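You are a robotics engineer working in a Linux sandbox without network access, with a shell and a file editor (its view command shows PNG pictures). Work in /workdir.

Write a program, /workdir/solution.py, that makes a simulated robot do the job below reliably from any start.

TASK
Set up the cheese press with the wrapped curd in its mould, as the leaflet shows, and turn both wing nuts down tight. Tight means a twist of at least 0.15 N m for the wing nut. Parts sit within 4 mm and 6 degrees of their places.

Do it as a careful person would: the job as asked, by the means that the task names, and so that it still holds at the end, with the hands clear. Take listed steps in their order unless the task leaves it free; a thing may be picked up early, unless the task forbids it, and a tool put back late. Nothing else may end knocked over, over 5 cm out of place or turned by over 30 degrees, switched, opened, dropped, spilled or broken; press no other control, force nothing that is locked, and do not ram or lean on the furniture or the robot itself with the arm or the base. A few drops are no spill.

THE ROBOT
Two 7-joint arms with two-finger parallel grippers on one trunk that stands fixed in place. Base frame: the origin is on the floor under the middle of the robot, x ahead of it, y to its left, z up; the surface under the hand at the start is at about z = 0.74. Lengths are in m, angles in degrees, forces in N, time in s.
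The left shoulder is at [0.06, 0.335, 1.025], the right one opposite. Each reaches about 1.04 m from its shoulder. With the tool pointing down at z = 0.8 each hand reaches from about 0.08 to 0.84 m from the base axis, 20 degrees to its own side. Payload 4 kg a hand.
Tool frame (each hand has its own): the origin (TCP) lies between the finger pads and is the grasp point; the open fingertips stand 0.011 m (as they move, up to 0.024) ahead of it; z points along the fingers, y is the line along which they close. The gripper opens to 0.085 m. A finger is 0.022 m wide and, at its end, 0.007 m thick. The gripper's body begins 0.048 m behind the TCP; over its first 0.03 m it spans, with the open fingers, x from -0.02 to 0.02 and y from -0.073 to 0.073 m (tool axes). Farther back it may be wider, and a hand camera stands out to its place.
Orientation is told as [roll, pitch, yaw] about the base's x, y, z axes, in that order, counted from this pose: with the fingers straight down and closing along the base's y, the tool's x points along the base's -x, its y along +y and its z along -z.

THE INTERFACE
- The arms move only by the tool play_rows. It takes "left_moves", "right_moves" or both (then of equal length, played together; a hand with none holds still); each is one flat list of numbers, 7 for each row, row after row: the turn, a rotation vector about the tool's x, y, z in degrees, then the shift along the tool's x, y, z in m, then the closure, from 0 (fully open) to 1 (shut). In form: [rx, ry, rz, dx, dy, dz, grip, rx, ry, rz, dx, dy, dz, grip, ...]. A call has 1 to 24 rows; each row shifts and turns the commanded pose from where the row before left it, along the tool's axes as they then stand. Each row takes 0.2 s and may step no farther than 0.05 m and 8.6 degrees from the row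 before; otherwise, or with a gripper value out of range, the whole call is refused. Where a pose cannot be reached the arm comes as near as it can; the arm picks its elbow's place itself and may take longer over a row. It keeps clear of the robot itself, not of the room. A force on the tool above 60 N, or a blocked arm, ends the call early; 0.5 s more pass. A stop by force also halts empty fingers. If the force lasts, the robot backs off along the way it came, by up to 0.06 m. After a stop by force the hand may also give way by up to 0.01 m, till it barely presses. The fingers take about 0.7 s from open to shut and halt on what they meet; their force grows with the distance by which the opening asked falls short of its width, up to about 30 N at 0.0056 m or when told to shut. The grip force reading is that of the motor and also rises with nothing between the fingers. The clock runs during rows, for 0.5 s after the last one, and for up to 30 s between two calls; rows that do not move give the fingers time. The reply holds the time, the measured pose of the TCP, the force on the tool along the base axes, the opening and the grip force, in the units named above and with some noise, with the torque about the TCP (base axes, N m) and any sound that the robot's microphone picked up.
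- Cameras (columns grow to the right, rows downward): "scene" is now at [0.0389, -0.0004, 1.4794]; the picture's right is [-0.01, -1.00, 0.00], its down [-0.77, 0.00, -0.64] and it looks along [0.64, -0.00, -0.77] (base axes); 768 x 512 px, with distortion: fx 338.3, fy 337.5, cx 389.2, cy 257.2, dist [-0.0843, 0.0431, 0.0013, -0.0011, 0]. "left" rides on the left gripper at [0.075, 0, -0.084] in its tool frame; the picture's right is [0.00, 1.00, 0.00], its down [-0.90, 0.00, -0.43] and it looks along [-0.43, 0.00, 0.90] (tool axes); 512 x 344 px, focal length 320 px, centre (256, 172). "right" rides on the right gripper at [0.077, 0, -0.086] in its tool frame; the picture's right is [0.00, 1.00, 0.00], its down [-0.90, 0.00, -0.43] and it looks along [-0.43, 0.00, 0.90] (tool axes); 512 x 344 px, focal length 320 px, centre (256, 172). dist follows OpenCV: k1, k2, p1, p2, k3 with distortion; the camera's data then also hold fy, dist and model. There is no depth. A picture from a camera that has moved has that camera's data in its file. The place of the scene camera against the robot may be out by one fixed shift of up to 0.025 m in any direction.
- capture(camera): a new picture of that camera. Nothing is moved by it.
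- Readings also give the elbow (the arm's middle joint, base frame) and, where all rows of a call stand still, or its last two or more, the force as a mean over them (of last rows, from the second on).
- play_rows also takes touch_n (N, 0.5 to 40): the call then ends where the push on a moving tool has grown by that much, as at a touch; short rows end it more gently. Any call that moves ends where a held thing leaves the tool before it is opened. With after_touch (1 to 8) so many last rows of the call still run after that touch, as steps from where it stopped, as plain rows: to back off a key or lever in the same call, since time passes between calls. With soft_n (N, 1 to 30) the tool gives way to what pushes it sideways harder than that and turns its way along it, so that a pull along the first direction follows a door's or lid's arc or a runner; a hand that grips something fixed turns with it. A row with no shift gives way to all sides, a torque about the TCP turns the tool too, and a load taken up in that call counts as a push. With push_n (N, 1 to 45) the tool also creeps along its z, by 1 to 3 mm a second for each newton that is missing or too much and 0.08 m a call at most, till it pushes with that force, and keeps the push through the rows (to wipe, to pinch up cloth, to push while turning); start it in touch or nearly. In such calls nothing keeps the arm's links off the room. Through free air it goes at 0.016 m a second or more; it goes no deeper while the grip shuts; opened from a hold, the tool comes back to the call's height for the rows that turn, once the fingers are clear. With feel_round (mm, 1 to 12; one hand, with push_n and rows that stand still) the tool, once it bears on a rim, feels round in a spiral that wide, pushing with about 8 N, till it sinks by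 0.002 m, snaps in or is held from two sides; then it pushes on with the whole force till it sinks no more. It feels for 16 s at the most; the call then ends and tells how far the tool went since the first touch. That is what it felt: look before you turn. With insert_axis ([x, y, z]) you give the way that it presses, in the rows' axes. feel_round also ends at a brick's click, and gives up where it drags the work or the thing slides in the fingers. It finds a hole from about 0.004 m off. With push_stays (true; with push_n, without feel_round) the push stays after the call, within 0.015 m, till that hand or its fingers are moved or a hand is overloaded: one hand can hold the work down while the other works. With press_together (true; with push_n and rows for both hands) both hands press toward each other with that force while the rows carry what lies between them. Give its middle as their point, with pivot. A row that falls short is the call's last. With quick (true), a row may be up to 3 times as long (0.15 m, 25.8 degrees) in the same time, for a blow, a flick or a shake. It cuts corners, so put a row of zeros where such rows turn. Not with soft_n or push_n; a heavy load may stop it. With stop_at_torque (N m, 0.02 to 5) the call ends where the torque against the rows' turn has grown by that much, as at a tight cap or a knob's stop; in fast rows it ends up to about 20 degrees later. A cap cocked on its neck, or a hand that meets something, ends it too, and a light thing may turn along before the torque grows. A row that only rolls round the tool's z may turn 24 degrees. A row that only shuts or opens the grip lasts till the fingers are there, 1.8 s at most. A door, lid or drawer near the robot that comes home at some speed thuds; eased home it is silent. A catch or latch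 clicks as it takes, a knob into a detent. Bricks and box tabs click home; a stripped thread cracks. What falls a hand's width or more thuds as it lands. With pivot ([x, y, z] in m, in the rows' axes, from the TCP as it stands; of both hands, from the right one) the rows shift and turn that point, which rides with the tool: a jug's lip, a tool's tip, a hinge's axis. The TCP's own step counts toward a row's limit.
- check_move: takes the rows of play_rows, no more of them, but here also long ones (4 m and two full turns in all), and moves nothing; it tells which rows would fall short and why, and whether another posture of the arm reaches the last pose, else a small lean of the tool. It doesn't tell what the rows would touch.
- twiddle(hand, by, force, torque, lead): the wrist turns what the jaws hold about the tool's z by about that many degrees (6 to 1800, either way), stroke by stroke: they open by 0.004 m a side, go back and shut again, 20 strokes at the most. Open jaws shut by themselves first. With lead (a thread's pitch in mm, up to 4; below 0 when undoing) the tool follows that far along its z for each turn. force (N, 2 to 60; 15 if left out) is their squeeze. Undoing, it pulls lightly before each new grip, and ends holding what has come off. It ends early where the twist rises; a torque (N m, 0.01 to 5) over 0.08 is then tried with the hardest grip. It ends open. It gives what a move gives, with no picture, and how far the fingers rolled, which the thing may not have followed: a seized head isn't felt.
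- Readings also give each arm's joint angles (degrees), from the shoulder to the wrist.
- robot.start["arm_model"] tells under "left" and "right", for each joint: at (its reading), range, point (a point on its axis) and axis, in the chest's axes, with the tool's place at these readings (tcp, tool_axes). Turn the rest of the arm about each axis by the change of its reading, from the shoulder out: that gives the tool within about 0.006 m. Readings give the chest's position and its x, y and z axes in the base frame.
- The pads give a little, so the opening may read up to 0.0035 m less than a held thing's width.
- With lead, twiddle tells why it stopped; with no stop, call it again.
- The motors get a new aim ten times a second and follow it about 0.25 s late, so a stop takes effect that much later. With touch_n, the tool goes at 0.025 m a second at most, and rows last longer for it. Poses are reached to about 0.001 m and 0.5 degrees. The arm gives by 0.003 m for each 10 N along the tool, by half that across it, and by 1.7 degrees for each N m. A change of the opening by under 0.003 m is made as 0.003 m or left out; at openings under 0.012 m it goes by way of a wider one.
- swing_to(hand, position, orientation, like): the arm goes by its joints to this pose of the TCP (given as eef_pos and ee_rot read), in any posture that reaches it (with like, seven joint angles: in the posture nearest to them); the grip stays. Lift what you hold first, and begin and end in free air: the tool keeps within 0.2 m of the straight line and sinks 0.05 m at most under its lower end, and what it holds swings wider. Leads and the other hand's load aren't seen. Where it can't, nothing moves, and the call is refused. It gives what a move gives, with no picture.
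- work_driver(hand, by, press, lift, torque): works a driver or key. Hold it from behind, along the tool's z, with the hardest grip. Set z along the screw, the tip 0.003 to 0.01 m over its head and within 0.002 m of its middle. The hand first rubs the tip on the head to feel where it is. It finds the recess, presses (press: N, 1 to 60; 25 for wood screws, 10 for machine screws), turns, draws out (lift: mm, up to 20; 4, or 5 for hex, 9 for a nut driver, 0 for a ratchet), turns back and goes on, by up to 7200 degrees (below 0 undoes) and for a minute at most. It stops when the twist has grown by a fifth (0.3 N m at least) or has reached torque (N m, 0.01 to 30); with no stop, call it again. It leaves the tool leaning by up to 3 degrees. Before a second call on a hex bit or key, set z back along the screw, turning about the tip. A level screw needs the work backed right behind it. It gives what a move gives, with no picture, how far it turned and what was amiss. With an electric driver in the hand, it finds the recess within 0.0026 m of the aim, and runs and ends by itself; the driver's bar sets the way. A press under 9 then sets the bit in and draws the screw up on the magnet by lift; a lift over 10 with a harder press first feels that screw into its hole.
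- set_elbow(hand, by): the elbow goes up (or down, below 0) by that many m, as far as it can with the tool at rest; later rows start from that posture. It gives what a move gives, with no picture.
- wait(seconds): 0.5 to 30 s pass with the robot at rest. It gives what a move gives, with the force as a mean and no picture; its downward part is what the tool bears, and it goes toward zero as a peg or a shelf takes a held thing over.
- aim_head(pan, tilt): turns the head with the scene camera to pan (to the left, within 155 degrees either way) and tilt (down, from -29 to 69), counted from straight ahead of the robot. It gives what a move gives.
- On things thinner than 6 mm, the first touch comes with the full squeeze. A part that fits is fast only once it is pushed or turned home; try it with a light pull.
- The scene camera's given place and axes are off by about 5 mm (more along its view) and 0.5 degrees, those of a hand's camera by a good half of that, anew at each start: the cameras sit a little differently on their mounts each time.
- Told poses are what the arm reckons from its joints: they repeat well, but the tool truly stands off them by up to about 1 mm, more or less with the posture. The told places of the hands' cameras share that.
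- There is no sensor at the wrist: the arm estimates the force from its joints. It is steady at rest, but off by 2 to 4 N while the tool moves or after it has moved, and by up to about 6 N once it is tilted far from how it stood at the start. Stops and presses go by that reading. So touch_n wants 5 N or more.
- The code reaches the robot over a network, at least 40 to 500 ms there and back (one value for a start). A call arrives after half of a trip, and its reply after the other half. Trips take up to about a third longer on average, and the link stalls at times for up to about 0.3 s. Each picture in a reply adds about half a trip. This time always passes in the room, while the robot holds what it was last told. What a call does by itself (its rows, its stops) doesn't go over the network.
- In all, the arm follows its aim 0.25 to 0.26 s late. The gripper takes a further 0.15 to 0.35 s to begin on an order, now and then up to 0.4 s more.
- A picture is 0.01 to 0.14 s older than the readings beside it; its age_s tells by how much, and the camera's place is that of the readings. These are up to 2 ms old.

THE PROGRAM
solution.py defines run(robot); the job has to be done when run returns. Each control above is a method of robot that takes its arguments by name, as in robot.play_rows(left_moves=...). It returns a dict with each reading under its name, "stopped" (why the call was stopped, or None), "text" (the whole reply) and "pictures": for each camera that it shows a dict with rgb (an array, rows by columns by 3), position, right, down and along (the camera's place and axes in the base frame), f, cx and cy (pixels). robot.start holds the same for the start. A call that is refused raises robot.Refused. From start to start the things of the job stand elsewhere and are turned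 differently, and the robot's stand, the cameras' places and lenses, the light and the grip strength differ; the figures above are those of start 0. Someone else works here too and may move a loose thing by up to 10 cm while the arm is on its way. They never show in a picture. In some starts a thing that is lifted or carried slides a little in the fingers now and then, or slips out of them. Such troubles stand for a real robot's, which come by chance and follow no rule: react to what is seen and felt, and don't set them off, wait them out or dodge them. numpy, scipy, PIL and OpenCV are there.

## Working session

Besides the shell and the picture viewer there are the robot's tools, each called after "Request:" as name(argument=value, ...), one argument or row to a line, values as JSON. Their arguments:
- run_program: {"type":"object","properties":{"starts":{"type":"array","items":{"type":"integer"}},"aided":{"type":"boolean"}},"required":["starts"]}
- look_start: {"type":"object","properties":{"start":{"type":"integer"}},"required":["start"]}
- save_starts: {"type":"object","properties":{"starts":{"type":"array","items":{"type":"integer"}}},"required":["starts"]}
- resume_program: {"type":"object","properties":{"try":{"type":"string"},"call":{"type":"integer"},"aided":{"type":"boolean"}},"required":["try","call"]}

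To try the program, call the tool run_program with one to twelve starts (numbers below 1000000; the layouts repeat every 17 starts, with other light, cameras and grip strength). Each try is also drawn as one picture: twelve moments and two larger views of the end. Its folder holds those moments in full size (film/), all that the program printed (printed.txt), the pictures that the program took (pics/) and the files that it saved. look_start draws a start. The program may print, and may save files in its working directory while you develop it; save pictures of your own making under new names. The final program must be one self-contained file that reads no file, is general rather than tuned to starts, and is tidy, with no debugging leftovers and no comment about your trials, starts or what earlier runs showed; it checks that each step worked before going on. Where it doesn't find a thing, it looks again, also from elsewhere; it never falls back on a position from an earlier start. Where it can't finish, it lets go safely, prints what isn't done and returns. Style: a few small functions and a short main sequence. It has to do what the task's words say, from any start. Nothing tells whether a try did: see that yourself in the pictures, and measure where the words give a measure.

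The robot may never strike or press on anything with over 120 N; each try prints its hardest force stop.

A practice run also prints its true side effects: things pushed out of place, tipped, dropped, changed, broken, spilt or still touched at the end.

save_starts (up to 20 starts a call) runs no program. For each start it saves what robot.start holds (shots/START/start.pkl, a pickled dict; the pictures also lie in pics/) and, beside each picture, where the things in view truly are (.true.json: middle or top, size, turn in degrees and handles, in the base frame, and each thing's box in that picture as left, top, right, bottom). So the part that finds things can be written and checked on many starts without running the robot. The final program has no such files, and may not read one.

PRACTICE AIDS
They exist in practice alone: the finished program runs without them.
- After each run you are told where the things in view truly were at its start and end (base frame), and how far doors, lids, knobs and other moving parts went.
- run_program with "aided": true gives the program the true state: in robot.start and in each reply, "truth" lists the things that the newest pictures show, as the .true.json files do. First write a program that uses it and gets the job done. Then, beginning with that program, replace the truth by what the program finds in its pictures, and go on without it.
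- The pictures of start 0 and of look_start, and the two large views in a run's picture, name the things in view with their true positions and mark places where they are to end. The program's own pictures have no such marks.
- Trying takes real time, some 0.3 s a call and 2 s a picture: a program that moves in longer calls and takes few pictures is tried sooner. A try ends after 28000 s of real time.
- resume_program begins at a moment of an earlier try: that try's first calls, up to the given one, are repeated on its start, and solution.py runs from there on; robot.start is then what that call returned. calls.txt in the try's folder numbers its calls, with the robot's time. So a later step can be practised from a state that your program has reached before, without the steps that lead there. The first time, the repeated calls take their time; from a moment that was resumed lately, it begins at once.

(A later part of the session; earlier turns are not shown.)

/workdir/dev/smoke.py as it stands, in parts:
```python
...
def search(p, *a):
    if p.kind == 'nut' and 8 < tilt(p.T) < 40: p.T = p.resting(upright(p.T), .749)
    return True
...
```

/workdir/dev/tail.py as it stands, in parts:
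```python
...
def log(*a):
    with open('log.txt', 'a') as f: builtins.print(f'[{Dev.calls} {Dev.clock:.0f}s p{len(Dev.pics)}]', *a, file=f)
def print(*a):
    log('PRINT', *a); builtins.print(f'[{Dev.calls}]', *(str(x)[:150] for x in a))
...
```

```bash
cd /workdir && grep -nE "=====|PRINT|plan |left the tool|SHOVE|fit .* base|lower|hold" runs/023_start32/log.txt | cut -c1-220 | head -40
```

```text
1:[4 11s p0] ===== place_base real 42 cpu 1
10:[58 54s p12] search True 0.66 2s follower [0.5282 0.2143 0.7465] tilt 16.3 yaw -0.1 ERR [-0.5  0.1 -0.1] foot 3.3 true tilt 17 yaw -142.0
16:[71 100s p15] plan base 0s right grip 0 | [0.7065 0.0239 0.8929] lean 15 q [ 19.  62. -40.  43.  44.  71. -38.] | [ 0.4062 -0.0469  0.8859] lean 15 q [ 10.  43. -40.  87.  17.  70. 127.]
18:[76 106s p16]   fit 0.77 n1 v1 base [ 0.7229 -0.0524  0.7469] tilt 0.0 yaw 99.0 ERR [-0.1  0.6 -1.9] foot -2.1 true tilt 0 yaw -81.0
19:[80 114s p16] lower ends 1.3 above; z 0.8942 F [0.5 0.1 0.2] q [ 23.  59. -26.  43.  31.  68. -34.]
21:[84 118s p17]   fit 0.72 n1 v1 base [ 0.7239 -0.0505  0.7609] tilt 0.8 yaw 99.1 ERR [-0.4  0.3 -0.9] foot -0.5 true tilt 1 yaw -81.0
22:[84 118s p17]   hold [-33.4  75.7 144.5] [-118.8  119.1  -14.4] w 0.0076 gf 23.7
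26:[92 130s p17] lower ends 18.1 above; z 0.8960 F [-1.2  0.5 -3.7] q [ -2.  57. -71.  85.  40.  81. 108.]
28:[112 155s p21]   fit 0.04 n1 v4 base [0.4053 0.0257 0.7404] tilt 0.0 yaw -90.5 ERR [50.3 50.7  0.6] foot 0.4 true tilt 0 yaw 164.0
29:[125 171s p24]   fit 0.04 n1 v3 base [0.4073 0.0254 0.7386] tilt 0.8 yaw -90.8 ERR [52.6 51.6 -1.2] foot -2.7 true tilt 0 yaw 164.0
30:[125 171s p24]   fit 0.04 n1 v3 base [0.4064 0.0249 0.7388] tilt 1.2 yaw -91.1 ERR [52.  51.5 -1. ] foot -3.2 true tilt 0 yaw 164.0
31:[125 171s p24]   fit 0.04 n1 v3 base [0.4076 0.0263 0.7387] tilt 0.0 yaw -91.0 ERR [52.6 51.3 -1.1] foot -1.3 true tilt 0 yaw 164.0
32:[125 171s p24]   fit 0.67 n1 v3 base [ 0.3546 -0.0255  0.7385] tilt 0.3 yaw 163.9 ERR [ 0.  -0.3 -1.3] foot -2.0 true tilt 0 yaw 164.0
33:[125 171s p24]   fit 0.67 n1 v3 base [ 0.3546 -0.0255  0.7385] tilt 0.3 yaw 163.9 ERR [ 0.  -0.3 -1.3] foot -2.0 true tilt 0 yaw 164.0
34:[125 171s p24]   fit 0.66 n1 v3 base [ 0.355  -0.0252  0.7388] tilt 0.0 yaw 164.0 ERR [-0.  -0.2 -1. ] foot -1.2 true tilt 0 yaw 164.0
36:[137 190s p27]   fit 0.67 n1 v3 base [ 0.3549 -0.0255  0.7393] tilt 0.1 yaw 163.9 ERR [ 0.  -0.4 -0.5] foot -0.9 true tilt 0 yaw 164.0
37:[137 190s p27]   fit 0.67 n1 v3 base [ 0.3549 -0.0255  0.7393] tilt 0.1 yaw 163.9 ERR [ 0.  -0.4 -0.5] foot -0.9 true tilt 0 yaw 164.0
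38:[137 190s p27]   fit 0.67 n1 v3 base [ 0.355  -0.0254  0.7393] tilt 0.0 yaw 163.9 ERR [ 0.  -0.4 -0.5] foot -0.7 true tilt 0 yaw 164.0
40:[154 210s p31]   fit 0.63 n1 v4 base [ 0.3549 -0.0255  0.739 ] tilt 0.0 yaw -16.0 ERR [-0.1 -0.5 -0.8] foot -1.0 true tilt 0 yaw 164.0
41:[154 210s p31]   fit 0.60 n1 v4 base [ 0.3549 -0.0256  0.7398] tilt 0.0 yaw -16.0 ERR [-0.1 -0.6  0. ] foot -0.2 true tilt 0 yaw 164.0 lens right [ 0.1  0.4 -1.8] [0.17 0.35 0.42]
42:[154 210s p31] ===== put_on dish real 594 cpu 66
43:[176 237s p35]   fit 0.64 n1 v4 base [ 0.3551 -0.0243  0.7402] tilt 0.0 yaw -15.7 ERR [0.1 0.7 0.4] foot 0.2 true tilt 0 yaw 164.0
44:[176 237s p35]   fit 0.72 n1 v4 base [ 0.3551 -0.0243  0.7403] tilt 0.0 yaw -16.2 ERR [0.1 0.7 0.5] foot 0.3 true tilt 0 yaw 164.0 lens left [-1.9  2.7 -3.3] [0.26 0.03 0.02]
46:[189 252s p38] plan dish 2s left grip 0 | [0.6817 0.1854 0.7796] lean 0 q [ -2.  66. -40.  58.  39.  68.  26.] | [0.3698 0.0262 0.7967] lean 0 q [ 18.  44. -40. 107.  40.  44. 116.]
49:[199 266s p39] lower ends -0.1 above; z 0.7795 F [0.4 0.4 0.7] q [16. 59.  6. 59. -6. 62. 50.]
52:[203 270s p40]   hold [ -0.7 -51.8  30.9] [155.1 -89.6   0.7] w 0.0044 gf 21.4
54:[211 280s p41]   hold [ -0.7 -51.   31.9] [155.6 -89.9   1.6] w 0.0044 gf 22.1
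55:[211 280s p41]   fit 0.60 n1 v1 base [ 0.3562 -0.0234  0.7403] tilt 0.0 yaw -16.0 ERR [1.2 1.6 0.5] foot 0.3 true tilt 0 yaw 164.0
57:[216 284s p42]   hold [ -0.3 -51.   31.6] [155.6 -89.9   1.6] w 0.0044 gf 20.7
58:[216 284s p42]   fit 0.70 n1 v1 base [ 0.3561 -0.0232  0.7403] tilt 0.0 yaw -15.7 ERR [1.1 1.8 0.5] foot 0.3 true tilt 0 yaw 164.0
59:[220 288s p42] lower ends 1.1 above; z 0.7964 F [-0.4  0.7  2.2] q [ 28.  40. -23. 107.  22.  38. 132.]
61:[239 307s p46]   fit 0.71 n1 v4 base [ 0.3551 -0.0242  0.7403] tilt 0.0 yaw -16.2 ERR [0.1 0.8 0.5] foot 0.3 true tilt 0 yaw 164.0
62:[239 307s p46]   fit 0.70 n1 v4 base [ 0.3551 -0.0243  0.7404] tilt 0.0 yaw -16.2 ERR [0.1 0.7 0.6] foot 0.4 true tilt 0 yaw 164.0 lens left [-2.1  2.6 -3.4] [0.23 0.08 0.  ]
64:[239 307s p46] ===== put_on mould real 721 cpu 74
65:[263 336s p50]   fit 0.64 n2 v4 base [ 0.3549 -0.0254  0.74  ] tilt 0.0 yaw -15.9 ERR [-0.1 -0.4  0.2] foot -0.0 true tilt 0 yaw 164.0
66:[263 336s p50]   fit 0.57 n1 v4 base [ 0.3549 -0.0255  0.7404] tilt 0.0 yaw -16.1 ERR [-0.1 -0.5  0.6] foot 0.4 true tilt 0 yaw 164.0 lens right [ 0.3  0.4 -2.2] [0.12 0.29 0.59]
69:[276 354s p53] plan mould 3s right grip 0 | [ 0.7744 -0.2393  0.8094] lean 15 q [  1.  69. -40.  45.  53.  72. -78.] | [ 0.3522 -0.0253  0.8303] lean 15 q [ 24.  34. -40. 120.  61.  37. -95.]
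72:[285 367s p54] lower ends -0.3 above; z 0.8091 F [-0.6  0.2  0.7] q [ 10.  64.  -7.  45.  21.  64. -66.]
75:[289 370s p55]   hold [-13.5  -0.1  59.3] [-159.8   66.2  -21.8] w 0.0584 gf 18.0
77:[298 382s p56]   hold [-13.6   0.2  59. ] [-159.7   66.1  -21.8] w 0.0584 gf 17.6
```

```bash
cd /workdir && sed -n 19,28p runs/023_start32/log.txt | cut -c1-260; cat dev/lib.py | sed -n 1,103p
```

```text
[80 114s p16] lower ends 1.3 above; z 0.8942 F [0.5 0.1 0.2] q [ 23.  59. -26.  43.  31.  68. -34.]
[81 116s p16] jaw 0.0000 width 0.0076 gf 24.1
[84 118s p17]   fit 0.72 n1 v1 base [ 0.7239 -0.0505  0.7609] tilt 0.8 yaw 99.1 ERR [-0.4  0.3 -0.9] foot -0.5 true tilt 1 yaw -81.0
[84 118s p17]   hold [-33.4  75.7 144.5] [-118.8  119.1  -14.4] w 0.0076 gf 23.7
[90 128s p17]     play_rows stopped in row 4 (right hand): touch
[91 129s p17]     play_rows stopped in row 4 (right hand): touch
[92 130s p17]     play_rows stopped in row 4 (right hand): touch
[92 130s p17] lower ends 18.1 above; z 0.8960 F [-1.2  0.5 -3.7] q [ -2.  57. -71.  85.  40.  81. 108.]
[93 132s p17] jaw 0.0300 width 0.0300 gf 0.1
[112 155s p21]   fit 0.04 n1 v4 base [0.4053 0.0257 0.7404] tilt 0.0 yaw -90.5 ERR [50.3 50.7  0.6] foot 0.4 true tilt 0 yaw 164.0
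import json, pickle, sys, time, glob, os, types
SRC = ''.join(open(f).read() for f in sorted(glob.glob('/workdir/src/[a-h]_*.py')))
exec(compile(SRC, 'src', 'exec'))
np.set_printoptions(precision=4, suppress=True, linewidth=200)
def fake(name='right'): return types.SimpleNamespace(name=name, lens=np.eye(4), wood=np.zeros(2), T=np.eye(4), width=0.085)
def cam_in_tool(x=0.077, z=-0.086):
    s = np.radians(25.5); return pose([x, 0, z], np.transpose([[0, 1, 0], [-np.cos(s), 0, -np.sin(s)], [-np.sin(s), 0, np.cos(s)]]))
def mkview(pic, arm, T=None, w=0.085):
    told = pose(pic['position'], np.transpose([pic[k] for k in ('right', 'down', 'along')]))
    arm.T = told @ inverse(pickle.load(open('/workdir/data/mount0.pkl','rb'))[arm.name]) if T is None else T; arm.width = w
    v = View(pic, arm); v.rgb = pic['rgb']; return v
def loadview(path, arm, w=0.085):
    d = json.load(open(path + '.json')); d['rgb'] = cv2.imread(path + '.png')[:, :, ::-1].copy()
    v = mkview(d, arm, w=w); v.name = os.path.basename(path); return v
def overlay(v, bodies, others=(), crop=None, sc=3, size=None):
    im = cv2.resize(v.rgb[:, :, ::-1], None, fx=sc, fy=sc, interpolation=cv2.INTER_CUBIC)
    for b in bodies:
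        offs = np.arange(-4, 5, dtype=np.float32) / 2
        P, _, m = v.edge_marks(b, [o for o in [*others, *bodies] if o is not b], offs)
        s = (m * np.exp(-0.5 * (offs / 1.2) ** 2)).max(1) if len(m) else []
        for p, k in zip(v.project(P), s): cv2.circle(im, tuple(int(x) for x in np.rint(((p + 0.5) * sc - 0.5) * 4)), 4, (255, 255, 0) if k > 0.4 else (0, 0, 255), -1, cv2.LINE_AA, 2)
    if crop is not None:
        c = v.project(crop.centre); r = size or 1.15 * crop.radius * v.f / length(v.T[:3, 3] - crop.centre)
        M = np.float32([[1, 0, (r - c[0]) * sc], [0, 1, (r - c[1]) * sc]]); im = cv2.warpAffine(im, M, (int(2 * r * sc),) * 2)
    return im
def sheet(ims, cols, cell=None, out='/workdir/pics/m.png', labels=None):
    if cell: ims = [cv2.resize(i, (cell, int(cell * i.shape[0] / i.shape[1])), interpolation=cv2.INTER_AREA) for i in ims]
    for i, l in zip(ims, labels or []): cv2.putText(i, l, (3, 14), 0, 0.45, (255, 255, 255), 1)
    while len(ims) % cols: ims.append(np.zeros_like(ims[0]))
    cv2.imwrite(out, np.vstack([np.hstack(ims[i:i + cols]) for i in range(0, len(ims), cols)]))
def survey_data(i):
    D = pickle.load(open(f'/workdir/data/survey_{i}.pkl', 'rb')); arms = {n: fake(n) for n in ('left', 'right')}
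    views = [mkview(e['pic'], arms[e['arm']], pose(e['p'], e['R']), e['w']) for e in D['log']]
    T = []
    for e in D['log']:
        for t in e['truth']:
            if not any(t['name'] == u['name'] and length(np.subtract(t['centre'], u['centre'])) < 0.005 for u in T): T.append(t)
    for t in T: t['kind'] = t['name'].split()[-1]
    return arms, views, T, D['start']
class Group:
    def __init__(s, bodies): s.bodies = bodies; s.T = np.eye(4); s.centre = np.mean([b.centre for b in bodies], 0); s.radius = 0.1
    def edges(s, eye):
        E = [b.edges(eye) for b in s.bodies]; return np.vstack([e[0] for e in E]), np.vstack([e[1] for e in E])
    def hides(s, p, eye, skin): return np.any([b.hides(p, eye, skin) for b in s.bodies], 0)
def true_body(t, step=3):
    return Body(SOLIDS[t['kind']], step, pose([*t['centre'][:2], t['foot_top_z'][0]]) @ turn(t['yaw'] * Z))
def nopads(views):
    for v in views: v.pads.edges = lambda eye: (np.zeros((1,3)), np.array([X]))
def survey_cal(i, which=None):
    arms, views, T, s = survey_data(i); LL = pickle.load(open('/workdir/data/lenses.pkl', 'rb'))
    for n, a in arms.items(): a.lens = LL[(i, n, which) if which else (i, n)]
    return arms, views, T, s
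def nut_pose(t, roll=0):
    return pose(t['centre']) @ turn(t['yaw'] * Z) @ turn(t['tilt'] * X) @ turn(roll * Z) @ pose([0, 0, -0.0115])
class Run:
    """Pictures and states of a try."""
    def __init__(s, name):
        s.dir = f'/workdir/runs/{name}'; s.D = pickle.load(open(s.dir + '/dev.pkl', 'rb')); s.P = s.D['pics']
        s.files = [f for f in sorted(glob.glob(s.dir + '/pics/*.png'), key=lambda f: int(os.path.basename(f).split('_')[0])) if not os.path.basename(f).startswith('000')]
    def bench(s, k):
        b = Bench(types.SimpleNamespace(start=s.D['start'], Refused=KeyError)); S = s.P[k - 1]['state']
        for p, T in zip(b.scene, S['poses']): p.T = T
        for p, o in zip(b.parts, S['offsets']): p.offset = o
        for sd, a in b.arms.items(): a.lens, a.opening, a.wood = S['lens'][sd], S['opening'][sd], S.get('wood', {}).get(sd, a.wood)
        b.press, b.arm = [b.parts[i] for i in S['press']], b.arms[S['side']]; b.arm.T = s.P[k - 1]['T']; b.arm.width = s.P[k - 1]['width']
        return b
    def view(s, k, b):
        e = s.P[k - 1]; arm = b.arms[1 if e['arm'] == 'left' else -1]; keep = arm.T, arm.width; arm.T, arm.width = e['T'], e['width']
        d = json.load(open(s.files[k - 1][:-4] + '.json')); d['rgb'] = cv2.imread(s.files[k - 1])[:, :, ::-1].copy()
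        v = View(d, arm); v.rgb = d['rgb']; v.truth = e['truth']; v.tool = e['T']; arm.T, arm.width = keep
        assert length(v.told[:3, 3] - e['told'][:3, 3]) < 1e-3
        return v
    def truth(s, k, part):
        return min([t for t in s.P[k - 1]['truth'] if t['name'].split()[-1] == part.kind], key=lambda t: length(part.centre - t['centre']))
from scipy.spatial import cKDTree
OFFS = np.arange(-8, 9, dtype=np.float32) / 2
def measure(view, body, others=(), width=1.0):
    P, rate, mark = view.edge_marks(body, others, OFFS)
    pull = mark * np.exp(-0.5 * (OFFS / width) ** 2)
    return P, rate, pull.sum(1) / (pull.sum(1) + 0.3), pull @ OFFS / (pull.sum(1) + 1e-9)
def param_rates(view, build, p, T, step, P, rate):
    J = []
    for k in range(len(p)):
        q = np.array(p, float); q[k] += 1e-3
        E = Body(build(q), step, T).edges(view.T[:3, 3])[0]
        d, i = cKDTree(E).query(P); J.append(np.where(d < 2e-5, ((E[i] - P) * rate).sum(1) / 1e-3, 0))
    return np.transpose(J)
def schur(Jg, Jl, w, r):
    A = Jl.T * w @ Jl + np.eye(Jl.shape[1]); B = Jl.T * w @ Jg
    return Jg.T * w @ Jg - B.T @ np.linalg.solve(A, B), Jg.T @ (w * r) - B.T @ np.linalg.solve(A, Jl.T @ (w * r))
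def refit_dims(build, p, groups, step=1, rounds=(2, 1.5, 1.2, 1, 1, 0.8, 0.8, 0.8)):
    p = np.array(p, float); M = freedom(1.5, 3)
    for width in rounds:
        H, g, qs = np.eye(len(p)) * 2, np.zeros(len(p)), []
        for G in groups:
            body = Body(build(p), step, G['T']); qs.append(fit([body], G['views'], freedom(0.7, 2))); G['T'] = body.T
            Jg, Jl, W, Rr = [], [], [], []
            for v in G['views']:
                P, rate, w, r = measure(v, body, (), width)
                Jg.append(param_rates(v, build, p, body.T, step, P, rate)); Jl.append(twist_rates(P, rate, body.centre) @ M); W.append(w); Rr.append(r)
            h, gg = schur(np.vstack(Jg), np.vstack(Jl), np.concatenate(W), np.concatenate(Rr)); H += h; g += gg
        p += 1.5 * np.linalg.solve(H, g); print(np.round(p, 2), np.round(qs, 2), flush=True)
    return p
```

```bash
cd /workdir && for s in 18 19 20 21 22 24 25 27 30 31 32 33; do echo "== $s"; grep -E "PRINT|left the tool|blocked|SHOVE|thud|sound" runs/023_start$s/log.txt | cut -c1-150 | head -14; done
```

```text
== 18
[552 733s p104]     play_rows stopped in row 9 (right hand): the held thing left the tool
[552 733s p104] PRINT Trying again: stopped in row 9 (right hand): the held thing left the tool; the commanded pose is now the measured one
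[827 1103s p155]     play_rows stopped in row 10 (right hand): the held thing left the tool
== 19
[299 373s p55]     play_rows stopped in row 3 (right hand): the held thing left the tool
[308 385s p57] PRINT Trying again: the curd has slipped
== 20
[581 877s p109]     play_rows stopped in row 18 (right hand): the held thing left the tool
[581 877s p109] PRINT Trying again: stopped in row 18 (right hand): the held thing left the tool; the commanded pose is now the measured one
[694 1047s p133] PRINT Trying again: the nut is no longer where it was
== 21
== 22
[601 810s p108]     play_rows stopped in row 21 (right hand): the held thing left the tool
[601 810s p108] PRINT Trying again: stopped in row 21 (right hand): the held thing left the tool; the commanded pose is now the measured one
[755 1005s p133]     play_rows stopped in row 12 (right hand): the held thing left the tool
[755 1005s p133] PRINT Trying again: stopped in row 12 (right hand): the held thing left the tool; the commanded pose is now the measured one
[940 1242s p163]     play_rows heard: thud | stopped in row 6 (right hand): the held thing left the tool
[940 1242s p163] PRINT Trying again: stopped in row 6 (right hand): the held thing left the tool; the commanded pose is now the measured one
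[1188 1562s p204]     play_rows stopped in row 10 (right hand): the held thing left the tool
[1188 1562s p204] PRINT Trying again: stopped in row 10 (right hand): the held thing left the tool; the commanded pose is now the measured one
== 24
[705 957s p131]     play_rows stopped in row 3 (right hand): the held thing left the tool
[874 1302s p146] PRINT Trying again: a nut does not run down its rod
[1046 1555s p171] PRINT Trying again: a nut does not run down its rod
== 25
[128 177s p25] PRINT Trying again: the dish is no longer where it was
[302 386s p58] PRINT Trying again: the dish does not go into its place
[306 392s p58]     play_rows stopped in row 1 (left hand): the held thing left the tool
[306 392s p58] PRINT Trying again: stopped in row 1 (left hand): the held thing left the tool; the commanded pose is now the measured one
[873 1119s p165] PRINT Trying again: the nut is no longer where it was
[1043 1331s p199] SHOVE [ 0.4938 -0.095   0.7784] [ 0.4656 -0.0847  0.7784]
[1375 2028s p228] PRINT Trying again: a nut does not run down its rod
[1515 2200s p258] PRINT Trying again: the press was not found
[1654 2375s p288] PRINT Trying again: the press was not found
[1787 2547s p318] PRINT Trying again: the press was not found
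[1920 2720s p348] PRINT Trying again: the press was not found
[2056 2893s p378] PRINT Trying again: the press was not found
== 27
[193 252s p34] PRINT Trying again: the dish does not go into its place
== 30
[308 378s p58] PRINT Trying again: the curd was not found
== 31
[340 534s p62] PRINT Trying again: the follower is out of sight
[442 688s p81] PRINT Trying again: the follower was not found
[820 1299s p148]     play_rows stopped in row 4 (right hand): the held thing left the tool
[820 1299s p148] PRINT Trying again: stopped in row 4 (right hand): the held thing left the tool; the commanded pose is now the measured one
[937 1459s p169]     play_rows the left upper arm leant on something, up to 22 N | stops so far: 1 | stopped in row 6 (left hand): the arm was blocked
[937 1459s p169] PRINT Trying again: stopped in row 6 (left hand): the arm was blocked (upper arm on something outside); the commanded pose is now the
[944 1470s p169] PRINT Trying again: a pose is out of reach
[945 1470s p169] PRINT Trying again: a pose is out of reach
[946 1470s p169] PRINT Trying again: a pose is out of reach
[947 1470s p169] PRINT Trying again: a pose is out of reach
== 32
[435 546s p80]     play_rows stopped in row 4 (left hand): the held thing left the tool
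[437 547s p81] PRINT Trying again: the follower has slipped
[791 963s p146]     play_rows stopped in row 13 (right hand): the held thing left the tool
[791 963s p146] PRINT Trying again: stopped in row 13 (right hand): the held thing left the tool; the commanded pose is now the measured one
[1028 1245s p187]     play_rows stopped in row 5 (right hand): the held thing left the tool
[1028 1245s p187] PRINT Trying again: stopped in row 5 (right hand): the held thing left the tool; the commanded pose is now the measured one
== 33
[142 213s p27] PRINT Trying again: the dish has slipped
[337 463s p65] PRINT Trying again: the mould was not found
[443 614s p88] PRINT Trying again: the mould was not found
[551 769s p111] PRINT Trying again: the mould was not found
[656 919s p134] PRINT Trying again: the mould was not found
[740 1042s p153] PRINT Trying again: the mould was not found
[827 1170s p172] PRINT Trying again: the mould was not found
```

```bash
cd /workdir && ctx(){ grep -B$3 -m$4 "play_rows.*left the tool" runs/023_start$1/log.txt | grep -v "^--" | cut -c1-$2; }; for s in 18 20; do echo "== $s"; ctx $s 210 7 2; done
```

```text
== 18
[538 714s p102] jaw 0.0480 width 0.0483 gf 0.1
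[544 720s p103]   fit 0.74 n1 v1 nut [ 0.4321 -0.1802  0.7514] tilt 92.0 yaw 176.1 ERR [-0.1 -1.1  2. ] foot 1.9 true tilt 90 yaw 176.0
[545 724s p103]     play_rows stopped in row 14 (right hand): touch
[545 724s p103] lower ends 1.9 above; z 0.7614 F [ 0.6 -0.3  1.7] q [ -2.  47. -39. 112.  47.  38.  19.]
[546 726s p103] jaw 0.0300 width 0.0397 gf 38.7
[549 729s p104]   fit 0.79 n1 v1 nut [ 0.4319 -0.1817  0.764 ] tilt 88.9 yaw 175.0 ERR [-0.1 -1.5  1.2] foot 1.0 true tilt 90 yaw 175.0
[549 729s p104]   hold [-22.   -1.   12.6] [-71.1  68.6 -68.7] w 0.0397 gf 37.9
[552 733s p104]     play_rows stopped in row 9 (right hand): the held thing left the tool
[810 1076s p153] plan nut 2s right grip 1 | [ 0.5389 -0.1839  0.774 ] lean 0 q [ -7.  53. -40.  94.  42.  50. -92.] | [ 0.5422 -0.0266  0.7787] lean 60 q [-10.  79. -40.  63. -16.  70. 120.]
[811 1080s p153] jaw 0.0480 width 0.0483 gf 0.2
[815 1083s p154]   fit 0.72 n1 v1 nut [ 0.5241 -0.1703  0.7583] tilt 87.5 yaw 48.0 ERR [ 0.5 -0.7  0.8] foot 6.3 true tilt 90 yaw 48.0
[819 1089s p154] lower ends 2.4 above; z 0.7704 F [0.5 0.1 4.9] q [ 11.  46. -10.  94.  12.  41. -68.]
[820 1091s p154] jaw 0.0300 width 0.0392 gf 37.2
[823 1094s p155]   fit 0.79 n1 v1 nut [ 0.5238 -0.1698  0.7697] tilt 89.4 yaw 48.8 ERR [ 1.2 -0.2  1.8] foot 6.7 true tilt 90 yaw 49.0
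[823 1094s p155]   hold [-19.9  -0.4  13.3] [-82.5  60.8 -82.4] w 0.0392 gf 36.2
[827 1103s p155]     play_rows stopped in row 10 (right hand): the held thing left the tool
== 20
[566 842s p107] plan nut 6s right grip 1 | [ 0.5196 -0.1242  0.7742] lean 0 q [   1.   53.  -40.   93.   42.   50. -147.] | [ 0.5258 -0.1224  0.7788] lean 60 q [-20.  77. -40.  69. -12.  73. 124.]
[567 851s p107] jaw 0.0480 width 0.0484 gf 0.0
[573 862s p108]   fit 0.59 n1 v1 nut [ 0.5184 -0.1035  0.758 ] tilt 86.2 yaw 1.5 ERR [-0.6  1.3  0.7] foot 6.0 true tilt 90 yaw 1.0
[574 866s p108] lower ends 2.3 above; z 0.7705 F [-0.1  1.1  5.4] q [  30.   46.    9.   94.  -10.   41. -105.]
[575 867s p108] jaw 0.0300 width 0.0391 gf 21.6
[578 870s p109]   fit 0.71 n1 v1 nut [ 0.5176 -0.1025  0.7692] tilt 88.8 yaw 2.5 ERR [-1.   1.4  1.4] foot 7.2 true tilt 90 yaw 2.0
[578 870s p109]   hold [-22.    1.5  13.8] [-55.3  78.6 -55.8] w 0.0391 gf 26.5
[581 877s p109]     play_rows stopped in row 18 (right hand): the held thing left the tool
```

```bash
cd /workdir && ctx(){ grep -B$3 -m$4 "play_rows.*left the tool" runs/023_start$1/log.txt | grep -E "plan|jaw 0.03|jaw 0.00|hold|left the|lower" | cut -c1-$2; }; for s in 22 31 32 24; do echo "== $s"; ctx $s 200 9 4; done
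```

```text
== 22
[584 781s p106] plan nut 0s right
[584 781s p106] plan nut 2s right grip 1 | [ 0.4945 -0.2394  0.774 ] lean 0 q [ -14.   48.  -40.  105.   44.   43. -101.] | [ 0.5312 -0.0828  0.7749] lean 75 q [-17.  88. -40.  57. -21.  83. 128.]
[594 800s p107] lower ends 1.8 above; z 0.7698 F [-0.1 -0.7  4.1] q [  9.  41.  -4. 106.   4.  33. -66.]
[595 801s p107] jaw 0.0300 width 0.0392 gf 33.2
[598 804s p108]   hold [-21.5  -0.7  13.5] [-82.4  61.2 -82.4] w 0.0392 gf 32.7
[601 810s p108]     play_rows stopped in row 21 (right hand): the held thing left the tool
[735 969s p131] plan nut 0s right
[735 969s p131] plan nut 6s right grip 1 | [ 0.4258 -0.1214  0.7648] lean 0 q [  3.  48. -40. 110.  47.  40. 116.] | [ 0.5316 -0.0828  0.7749] lean 75 q [-17.  88. -40.  57. -21.  83. 128.]
[748 996s p132] lower ends 2.1 above; z 0.7609 F [-1.3 -2.8  4.2] q [ -7.  60. -61. 110.  66.  56. 102.]
[749 998s p132] jaw 0.0300 width 0.0392 gf 31.0
[752 1000s p133]   hold [-18.5  -0.9  11.4] [-82.6  58.5 -81.6] w 0.0392 gf 30.3
[755 1005s p133]     play_rows stopped in row 12 (right hand): the held thing left the tool
[924 1216s p161] plan nut 2s right grip 0 | [ 0.5266 -0.075   0.7792] lean 0 q [  7.  55. -40.  87.  41.  54. -57.] | [0.3481 0.1071 0.9173] lean 0 q [  34.   41.  -40.   81.   27.   68. -129.]
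[925 1221s p161] jaw 0.0300 width 0.0295 gf 0.0
[934 1234s p162] lower ends -1.0 above; z 0.7782 F [-1.6 -1.1 -0.2] q [ 18.  49. -18.  87.  18.  47. -40.]
[935 1235s p162] jaw 0.0000 width 0.0180 gf 37.0
[938 1238s p163]   hold [-0.  -0.5 28. ] [ -0.1 179.8   1.2] w 0.018 gf 37.3
[940 1242s p163]     play_rows heard: thud | stopped in row 6 (right hand): the held thing left the tool
[1172 1540s p202] plan nut 0s right
[1172 1540s p202] plan nut 2s right grip 2 | [ 0.4616 -0.3245  0.7725] lean 6 q [ -24.   44.  -40.  118.   59.   37. -126.] | [ 0.5249 -0.0712  0.7803] lean 0 q [  7.  55. -40.  86.  40.  54. 121.]
[1173 1545s p202] jaw 0.0340 width 0.0340 gf 0.0
[1181 1554s p203] lower ends 0.1 above; z 0.7726 F [ 0.1 -0.6  0.6] q [ 12.  36.  12. 120.  -7.  21. -65.]
[1182 1555s p203] jaw 0.0000 width 0.0160 gf 37.2
[1185 1558s p204]   hold [ 3.6  6.7 23. ] [  11.3 -120.8  122.2] w 0.016 gf 36.5
[1188 1562s p204]     play_rows stopped in row 10 (right hand): the held thing left the tool
== 31
[804 1270s p146] plan nut 2s right grip 0 | [ 0.5707 -0.0468  0.7783] lean 0 q [ 10.  60. -40.  74.  40.  60. -51.] | [0.3784 0.1181 0.918 ] lean 0 q [ 34.  45. -40.  74.  29.  71.  48.]
[805 1275s p146] jaw 0.0300 width 0.0297 gf 0.1
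[814 1289s p147] lower ends 0.7 above; z 0.7790 F [-1.4  2.6 -0.1] q [ 26.  53.  -5.  74.   5.  53. -28.]
[815 1291s p147] jaw 0.0000 width 0.0178 gf 21.5
[818 1294s p148]   hold [ 1.8  0.1 28.7] [  -0.5 -179.6   -0.5] w 0.0178 gf 22.3
[820 1299s p148]     play_rows stopped in row 4 (right hand): the held thing left the tool
== 32
[423 529s p79] search True 0.67 0s follower [0.5284 0.2149 0.7468] tilt 16.0 yaw -0.2 ERR [-0.1  0.7  0.2] foot 3.7 true tilt 17 yaw -142.0
[423 529s p79] plan follower 2s left grip 0 | [0.515  0.2146 0.7934] lean 16 q [-10.  43. -40. 116.  72.  33.  -7.] | [ 0.3566 -0.0233  0.865 ] lean 0 q [  24.   39.  -40.   98.   30.   54. -120.]
[429 538s p80]   fit 0.65 n1 v1 follower [0.5281 0.2146 0.7468] tilt 16.0 yaw -0.2 ERR [-0.5  0.5  0.2] foot 3.7 true tilt 17 yaw -142.0
[433 543s p80] lower ends 0.1 above; z 0.7935 F [ 0.1  0.6 -1.1] q [ 23.  35.   8. 118.   1.  12.  57.]
[434 544s p80] jaw 0.0000 width 0.0156 gf 23.8
[435 546s p80]     play_rows stopped in row 4 (left hand): the held thing left the tool
[775 942s p144] plan nut 0s right
[775 942s p144] plan nut 3s right grip 2 | [ 0.5089 -0.3033  0.7703] lean 19 q [-26.  45. -40. 124.  93.  24. 101.] | [ 0.5829 -0.0318  0.7804] lean 0 q [ 12.  61. -40.  69.  39.  63.  36.]
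[776 946s p144] jaw 0.0340 width 0.0344 gf 0.1
[784 954s p145] lower ends -1.0 above; z 0.7693 F [ 0.6 -0.8  0.5] q [-38.  58. -62. 123.  96.  45. 104.]
[785 956s p145] jaw 0.0000 width 0.0192 gf 24.2
[788 958s p146]   hold [ 0.3  8.5 20.7] [   1.7 -127.6  126.1] w 0.0192 gf 24.2
[791 963s p146]     play_rows stopped in row 13 (right hand): the held thing left the tool
[1012 1225s p185] plan nut 0s right
[1012 1225s p185] plan nut 3s right grip 1 | [ 0.563  -0.1899  0.772 ] lean 0 q [ -7.  55. -40.  89.  42.  52. -56.] | [ 0.5877 -0.0425  0.7749] lean 75 q [ -7.  93. -40.  36. -24.  93. 121.]
[1021 1238s p186] lower ends 3.3 above; z 0.7693 F [-0.3 -0.8  1.1] q [ -1.  51. -28.  89.  30.  47. -47.]
[1022 1240s p186] jaw 0.0300 width 0.0392 gf 23.6
[1025 1242s p187]   hold [-20.6  -0.5  14.4] [-83.2  58.1 -81.5] w 0.0392 gf 24.0
[1028 1245s p187]     play_rows stopped in row 5 (right hand): the held thing left the tool
== 24
[686 919s p129] plan nut 7s right grip 1 | [ 0.4606 -0.1176  0.7731] lean 0 q [  3.  49. -40. 104.  44.  44. 122.] | [ 0.5095 -0.1098  0.7787] lean 60 q [-20.  76. -40.  73. -13.  69. 125.]
[696 944s p130] lower ends 3.1 above; z 0.7702 F [-1.6 -0.8  1.4] q [ -3.  54. -51. 104.  55.  51. 114.]
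[697 946s p130] jaw 0.0300 width 0.0391 gf 27.4
[700 949s p131]   hold [-20.2  -0.6  14.8] [-56.7  77.4 -55.3] w 0.0391 gf 27.9
[705 957s p131]     play_rows stopped in row 3 (right hand): the held thing left the tool
```

```bash
cd /workdir && sed -n '545,556p' runs/023_start18/calls.txt | cut -c1-400; cat runs/023_start18/printed.txt | head -20 | cut -c1-300; grep -A12 -m1 "^\[552 " runs/023_start18/log.txt | cut -c1-200
```

```text
545 724.4 s play_rows
546 726.3 s play_rows
547 727.8 s play_rows
548 728.9 s wait
549 729.1 s capture
550 730.3 s play_rows
551 730.5 s check_move
552 733.1 s play_rows
553 734.4 s play_rows
554 735.6 s play_rows
555 735.7 s check_move
556 739.8 s play_rows
[552] Trying again: stopped in row 9 (right hand): the held thing left the tool; the commanded pose is now the measured one
[552 733s p104]     play_rows stopped in row 9 (right hand): the held thing left the tool
[552 733s p104] PRINT Trying again: stopped in row 9 (right hand): the held thing left the tool; the commanded pose is now the measured one
[553 734s p104] jaw 0.0540 width 0.0543 gf 0.1
[581 760s p110]   fit 0.82 n0 v6  lens right [-2.8 -0.6 -0.4] [-0.09  0.26 -0.33]
[609 785s p116]   fit 0.79 n0 v6  lens left [ 1.5 -0.2 -3.2] [-0.28  0.1  -0.27]
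[611 791s p116] search True 0.84 1s board [0.6139 0.1035 0.7384] tilt 0.0 yaw -88.9 ERR [-1.1  0.5 -1.1] foot -1.6 true tilt 0 yaw -89.0
[611 791s p116]   fit 0.83 n1 v12 board [0.6141 0.1031 0.7383] tilt 0.0 yaw -88.8 ERR [-0.9  0.1 -1.2] foot -1.7 true tilt 0 yaw -89.0 lens right [-3.  -0.4 -0.5] [ 0.01  0.34 -0.34] lens left [ 1.4 -
[611 791s p116] search True 0.72 5s nut [ 0.5206 -0.033   0.7573] tilt 86.9 yaw -133.7 ERR [-0.4 -0.2 -0.1] foot 5.3 true tilt 90 yaw -134.0
[611 791s p116] search True 0.71 0s nut [ 0.5227 -0.1699  0.7585] tilt 91.4 yaw 48.2 ERR [-1.  -0.4  0.2] foot 6.1 true tilt 90 yaw 48.0
[627 818s p120]   fit 0.73 n7 v4 base [0.3479 0.0374 0.7415] tilt 0.0 yaw -81.8 ERR [0.9 0.4 1.7] foot 1.5 true tilt 0 yaw 98.0
[627 818s p120]   fit 0.69 n1 v4 base [0.3478 0.0375 0.7411] tilt 0.0 yaw -81.8 ERR [0.8 0.5 1.3] foot 1.1 true tilt 0 yaw 98.0 lens left [ 1.9 -0.9 -3.4] [-0.34  0.04 -0.34]
[627 818s p120]   press 0.73 rel [ 0.3 -0.8 26.6] dish [0.3471 0.0371 0.7676] tilt 0.1 yaw 23.1 ERR [1.1 1.1 1.6] foot 1.6 true tilt 0 yaw 98.0
[627 818s p120]   press 0.70 rel [-0.2  0.1 29.3] mould [0.3479 0.0376 0.7704] tilt 0.4 yaw 128.0 ERR [0.9 0.5 0.4] foot 0.2 true tilt 0 yaw -171.0
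```

```bash
cd /workdir && cat > dev/holds.py <<'E'
import re,sys,numpy as np
from scipy.spatial.transform import Rotation as R
for d in sys.argv[1:]:
    out=[];first=None;kind=None
    for l in open(d+'/log.txt'):
        if ' plan ' in l and 'grip' in l:
            kind=l.split(' plan ')[1].split()[0]+re.search(r'grip (\d)',l)[1]; first=None; n=0
        elif '  hold ' in l:
            a=[np.array(x.split(),float) for x in re.findall(r'\[([^\]p]*)\]',l)]
            if first is None: first=a; out.append(kind[:2]+kind[-1])
            elif n==0:
                n=1; out[-1]+=f'({np.linalg.norm(a[0]-first[0]):.0f},{(R.from_rotvec(a[1],degrees=True)*R.from_rotvec(first[1],degrees=True).inv()).magnitude()*57.3:.0f})'
        elif 'play_rows' in l and 'left the tool' in l: out.append('OUT')
        elif 'has slipped' in l: out.append('SL')
    print(d[-7:],' '.join(out))
E
python dev/holds.py runs/023_start* runs/022_start0
```

```text
start18 ba0 di0(1,0) mo0(2,0) cu0(2,2) fo0(1,1) bl0(1,0) ba0(0,0) nu1 OUT nu1 nu1 nu1 nu0(1,1) nu1 OUT nu0(1,6)
start19 ba0 di0(4,0) mo0(2,0) OUT cu0 SL cu0(2,0) fo0(1,1) bl0(1,0) ba0(0,0) nu1 nu0(2,1) nu1 nu0(1,2)
start20 ba0 di0(1,1) mo0(2,0) cu0(1,0) fo0(1,0) bl0(0,0) ba0(1,0) nu1 nu1 OUT nu0(1,1) nu0(1,1)
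start21 ba0 di0(1,0) mo0(1,0) cu0(2,2) fo0(1,0) bl0(0,0) ba0(1,0) nu2 nu1 nu0(1,1) nu1 nu0(3,1)
start22 ba0 di0(2,1) mo0(1,0) cu0(1,3) fo0(1,1) bl0(1,1) ba0(1,0) nu1 OUT nu1 OUT nu1 nu0 OUT nu1 nu0(2,1) nu2 OUT nu0(1,1)
start24 ba0 di0(0,0) mo0(1,0) cu0(2,1) fo0(2,1) bl0(1,0) ba0(0,0) nu1 nu0(2,0) nu1 OUT nu0(1,2)
start25 ba0 di0(2,2) OUT di0(3,2) mo0(1,0) cu0(2,1) fo0(2,1) bl0(0,0) ba0(4,1) nu1 nu0(2,5) nu1 nu1 nu0(2,1)
start27 ba0 di0(1,2) di0(1,0) mo0(3,1) cu0(2,0) fo0(1,1) bl0(0,0) ba0(2,0) nu2 nu1 nu1 nu0(1,1) nu1 nu0(2,0)
start30 ba0 di0(0,1) mo0(2,0) cu0(2,3) fo0(0,0) bl0(0,0) ba0(1,0) nu1 nu0(0,1) nu1 nu1 nu1 nu0(1,1)
start31 ba0 di0(3,1) mo0(2,0) cu0(1,2) fo0(1,0) bl0(3,2) ba0(1,0) nu1 nu0 OUT nu1
start32 ba0 di0(1,1) mo0(0,0) cu0(1,3) OUT SL fo0(1,1) bl0(1,0) ba0(2,1) nu2 OUT nu1 nu0(2,3) nu1 OUT nu0(2,2)
start33 ba0 di0 SL di0(8,2)
_start0 ba0 di0(1,0) mo0(2,0) OUT cu0(1,2) fo0(1,1) bl0(1,0) ba0(2,0) OUT nu2 nu1 nu0(2,1) OUT nu0(2,3)
```

```bash
cd /workdir && sed -n '/^\[1375 .*PRINT/,/^\[1515 .*PRINT/p' runs/023_start25/log.txt | cut -c1-200 | head -50
```

```text
[1375 2028s p228] PRINT Trying again: a nut does not run down its rod
[1376 2030s p228] jaw 0.0300 width 0.0300 gf 0.1
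[1408 2059s p234]   fit 0.79 n0 v6  lens right [ 2.9 -0.2  0. ] [-0.09 -0.06  0.27]
[1435 2084s p240]   fit 0.74 n0 v6  lens left [ -4.    4.2 -10. ] [-0.16  0.31  0.  ]
[1437 2088s p240] search True 0.79 1s board [0.5962 0.0145 0.7381] tilt 0.0 yaw -85.6 ERR [-0.8  0.5 -1.4] foot -1.9 true tilt 0 yaw -86.0
[1437 2088s p240]   fit 0.79 n1 v12 board [0.5963 0.0143 0.7382] tilt 0.0 yaw -85.5 ERR [-0.7  0.3 -1.3] foot -1.8 true tilt 0 yaw -86.0 lens right [ 2.8 -0.1  0. ] [-0.05 -0.01  0.28] lens left [ -4.
[1453 2109s p244]   fit 0.60 n9 v4 base [0.3329 0.0751 0.7394] tilt 0.0 yaw -87.2 ERR [-0.1  1.1 -0.4] foot -0.6 true tilt 0 yaw -87.0
[1453 2109s p244]   fit 0.62 n1 v4 base [0.3332 0.0753 0.7412] tilt 0.0 yaw -87.5 ERR [0.2 1.3 1.4] foot 1.2 true tilt 0 yaw -87.0 lens left [ -4.    4.2 -10.3] [-0.29  0.13  0.14]
[1453 2109s p244]   press 0.65 rel [ 0.   0.2 26.2] dish [0.3334 0.0752 0.7673] tilt 0.4 yaw 33.4 ERR [-0.6  1.2  1.3] foot 0.9 true tilt 0 yaw -151.0
[1453 2109s p244]   press 0.71 rel [-0.7  0.6 30.3] mould [0.3338 0.076  0.7715] tilt 0.4 yaw 3.6 ERR [-0.2  1.8  1.5] foot 1.2 true tilt 0 yaw -73.0
[1453 2109s p244]   press 0.17 rel [-1.   2.8 33.4] curd [0.336  0.0764 0.7745] tilt 0.3 yaw -86.9 ERR [ 0.1  2.4 -1.3] foot -1.6 true tilt 0 yaw -41.0
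[1453 2109s p244]   press 0.38 rel [ 4.9  3.4 71.5] follower [0.3368 0.0705 0.8127] tilt 0.7 yaw -117.0 ERR [ 2.8 -4.3 -3.2] foot -3.6 true tilt 0 yaw 88.0
[1453 2109s p244]   press 0.69 rel [-1.7  0.1 90.6] block [0.3333 0.077  0.8317] tilt 0.5 yaw 1.9 ERR [0.3 1.1 1.7] foot 1.6 true tilt 0 yaw -24.0
[1453 2109s p244]   press 0.76 rel [ -0.5  -1.3 123.9] bar [0.3319 0.0757 0.8651] tilt 0.3 yaw 92.4 ERR [-0.1  1.7  1.2] foot 0.9 true tilt 0 yaw -87.0
[1453 2109s p244]   press 0.67 rel [-77.8  -0.1 141.8] nut [0.3297 0.153  0.8829] tilt 0.1 yaw -51.6 ERR [-0.3  1.   1.1] foot 0.9 true tilt 0 yaw -51.0
[1453 2109s p244]   press 0.38 rel [ 78.   -0.3 142.4] nut [ 0.3363 -0.0027  0.8835] tilt 0.2 yaw -73.6 ERR [-0.7  1.3  0.7] foot 1.5 true tilt 0 yaw 164.0
[1472 2134s p248]   fit 0.43 n9 v4 base [0.3347 0.0768 0.741 ] tilt 0.0 yaw -87.1 ERR [1.7 2.8 1.2] foot 1.0 true tilt 0 yaw -87.0
[1485 2153s p251] search True 0.53 7s base [0.3359 0.0751 0.7372] tilt 0.0 yaw 92.7 ERR [ 2.9  1.1 -2.6] foot -2.8 true tilt 0 yaw -87.0
[1502 2181s p255]   fit 0.42 n9 v4 base [0.3343 0.0737 0.7411] tilt 0.0 yaw -87.0 ERR [ 1.3 -0.3  1.3] foot 1.1 true tilt 0 yaw -87.0
[1515 2200s p258] search True 0.54 7s base [0.3344 0.0754 0.7369] tilt 1.2 yaw 92.8 ERR [ 3.   1.2 -2.9] foot -4.3 true tilt 0 yaw -87.0
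[1515 2200s p258] PRINT Trying again: the press was not found
```

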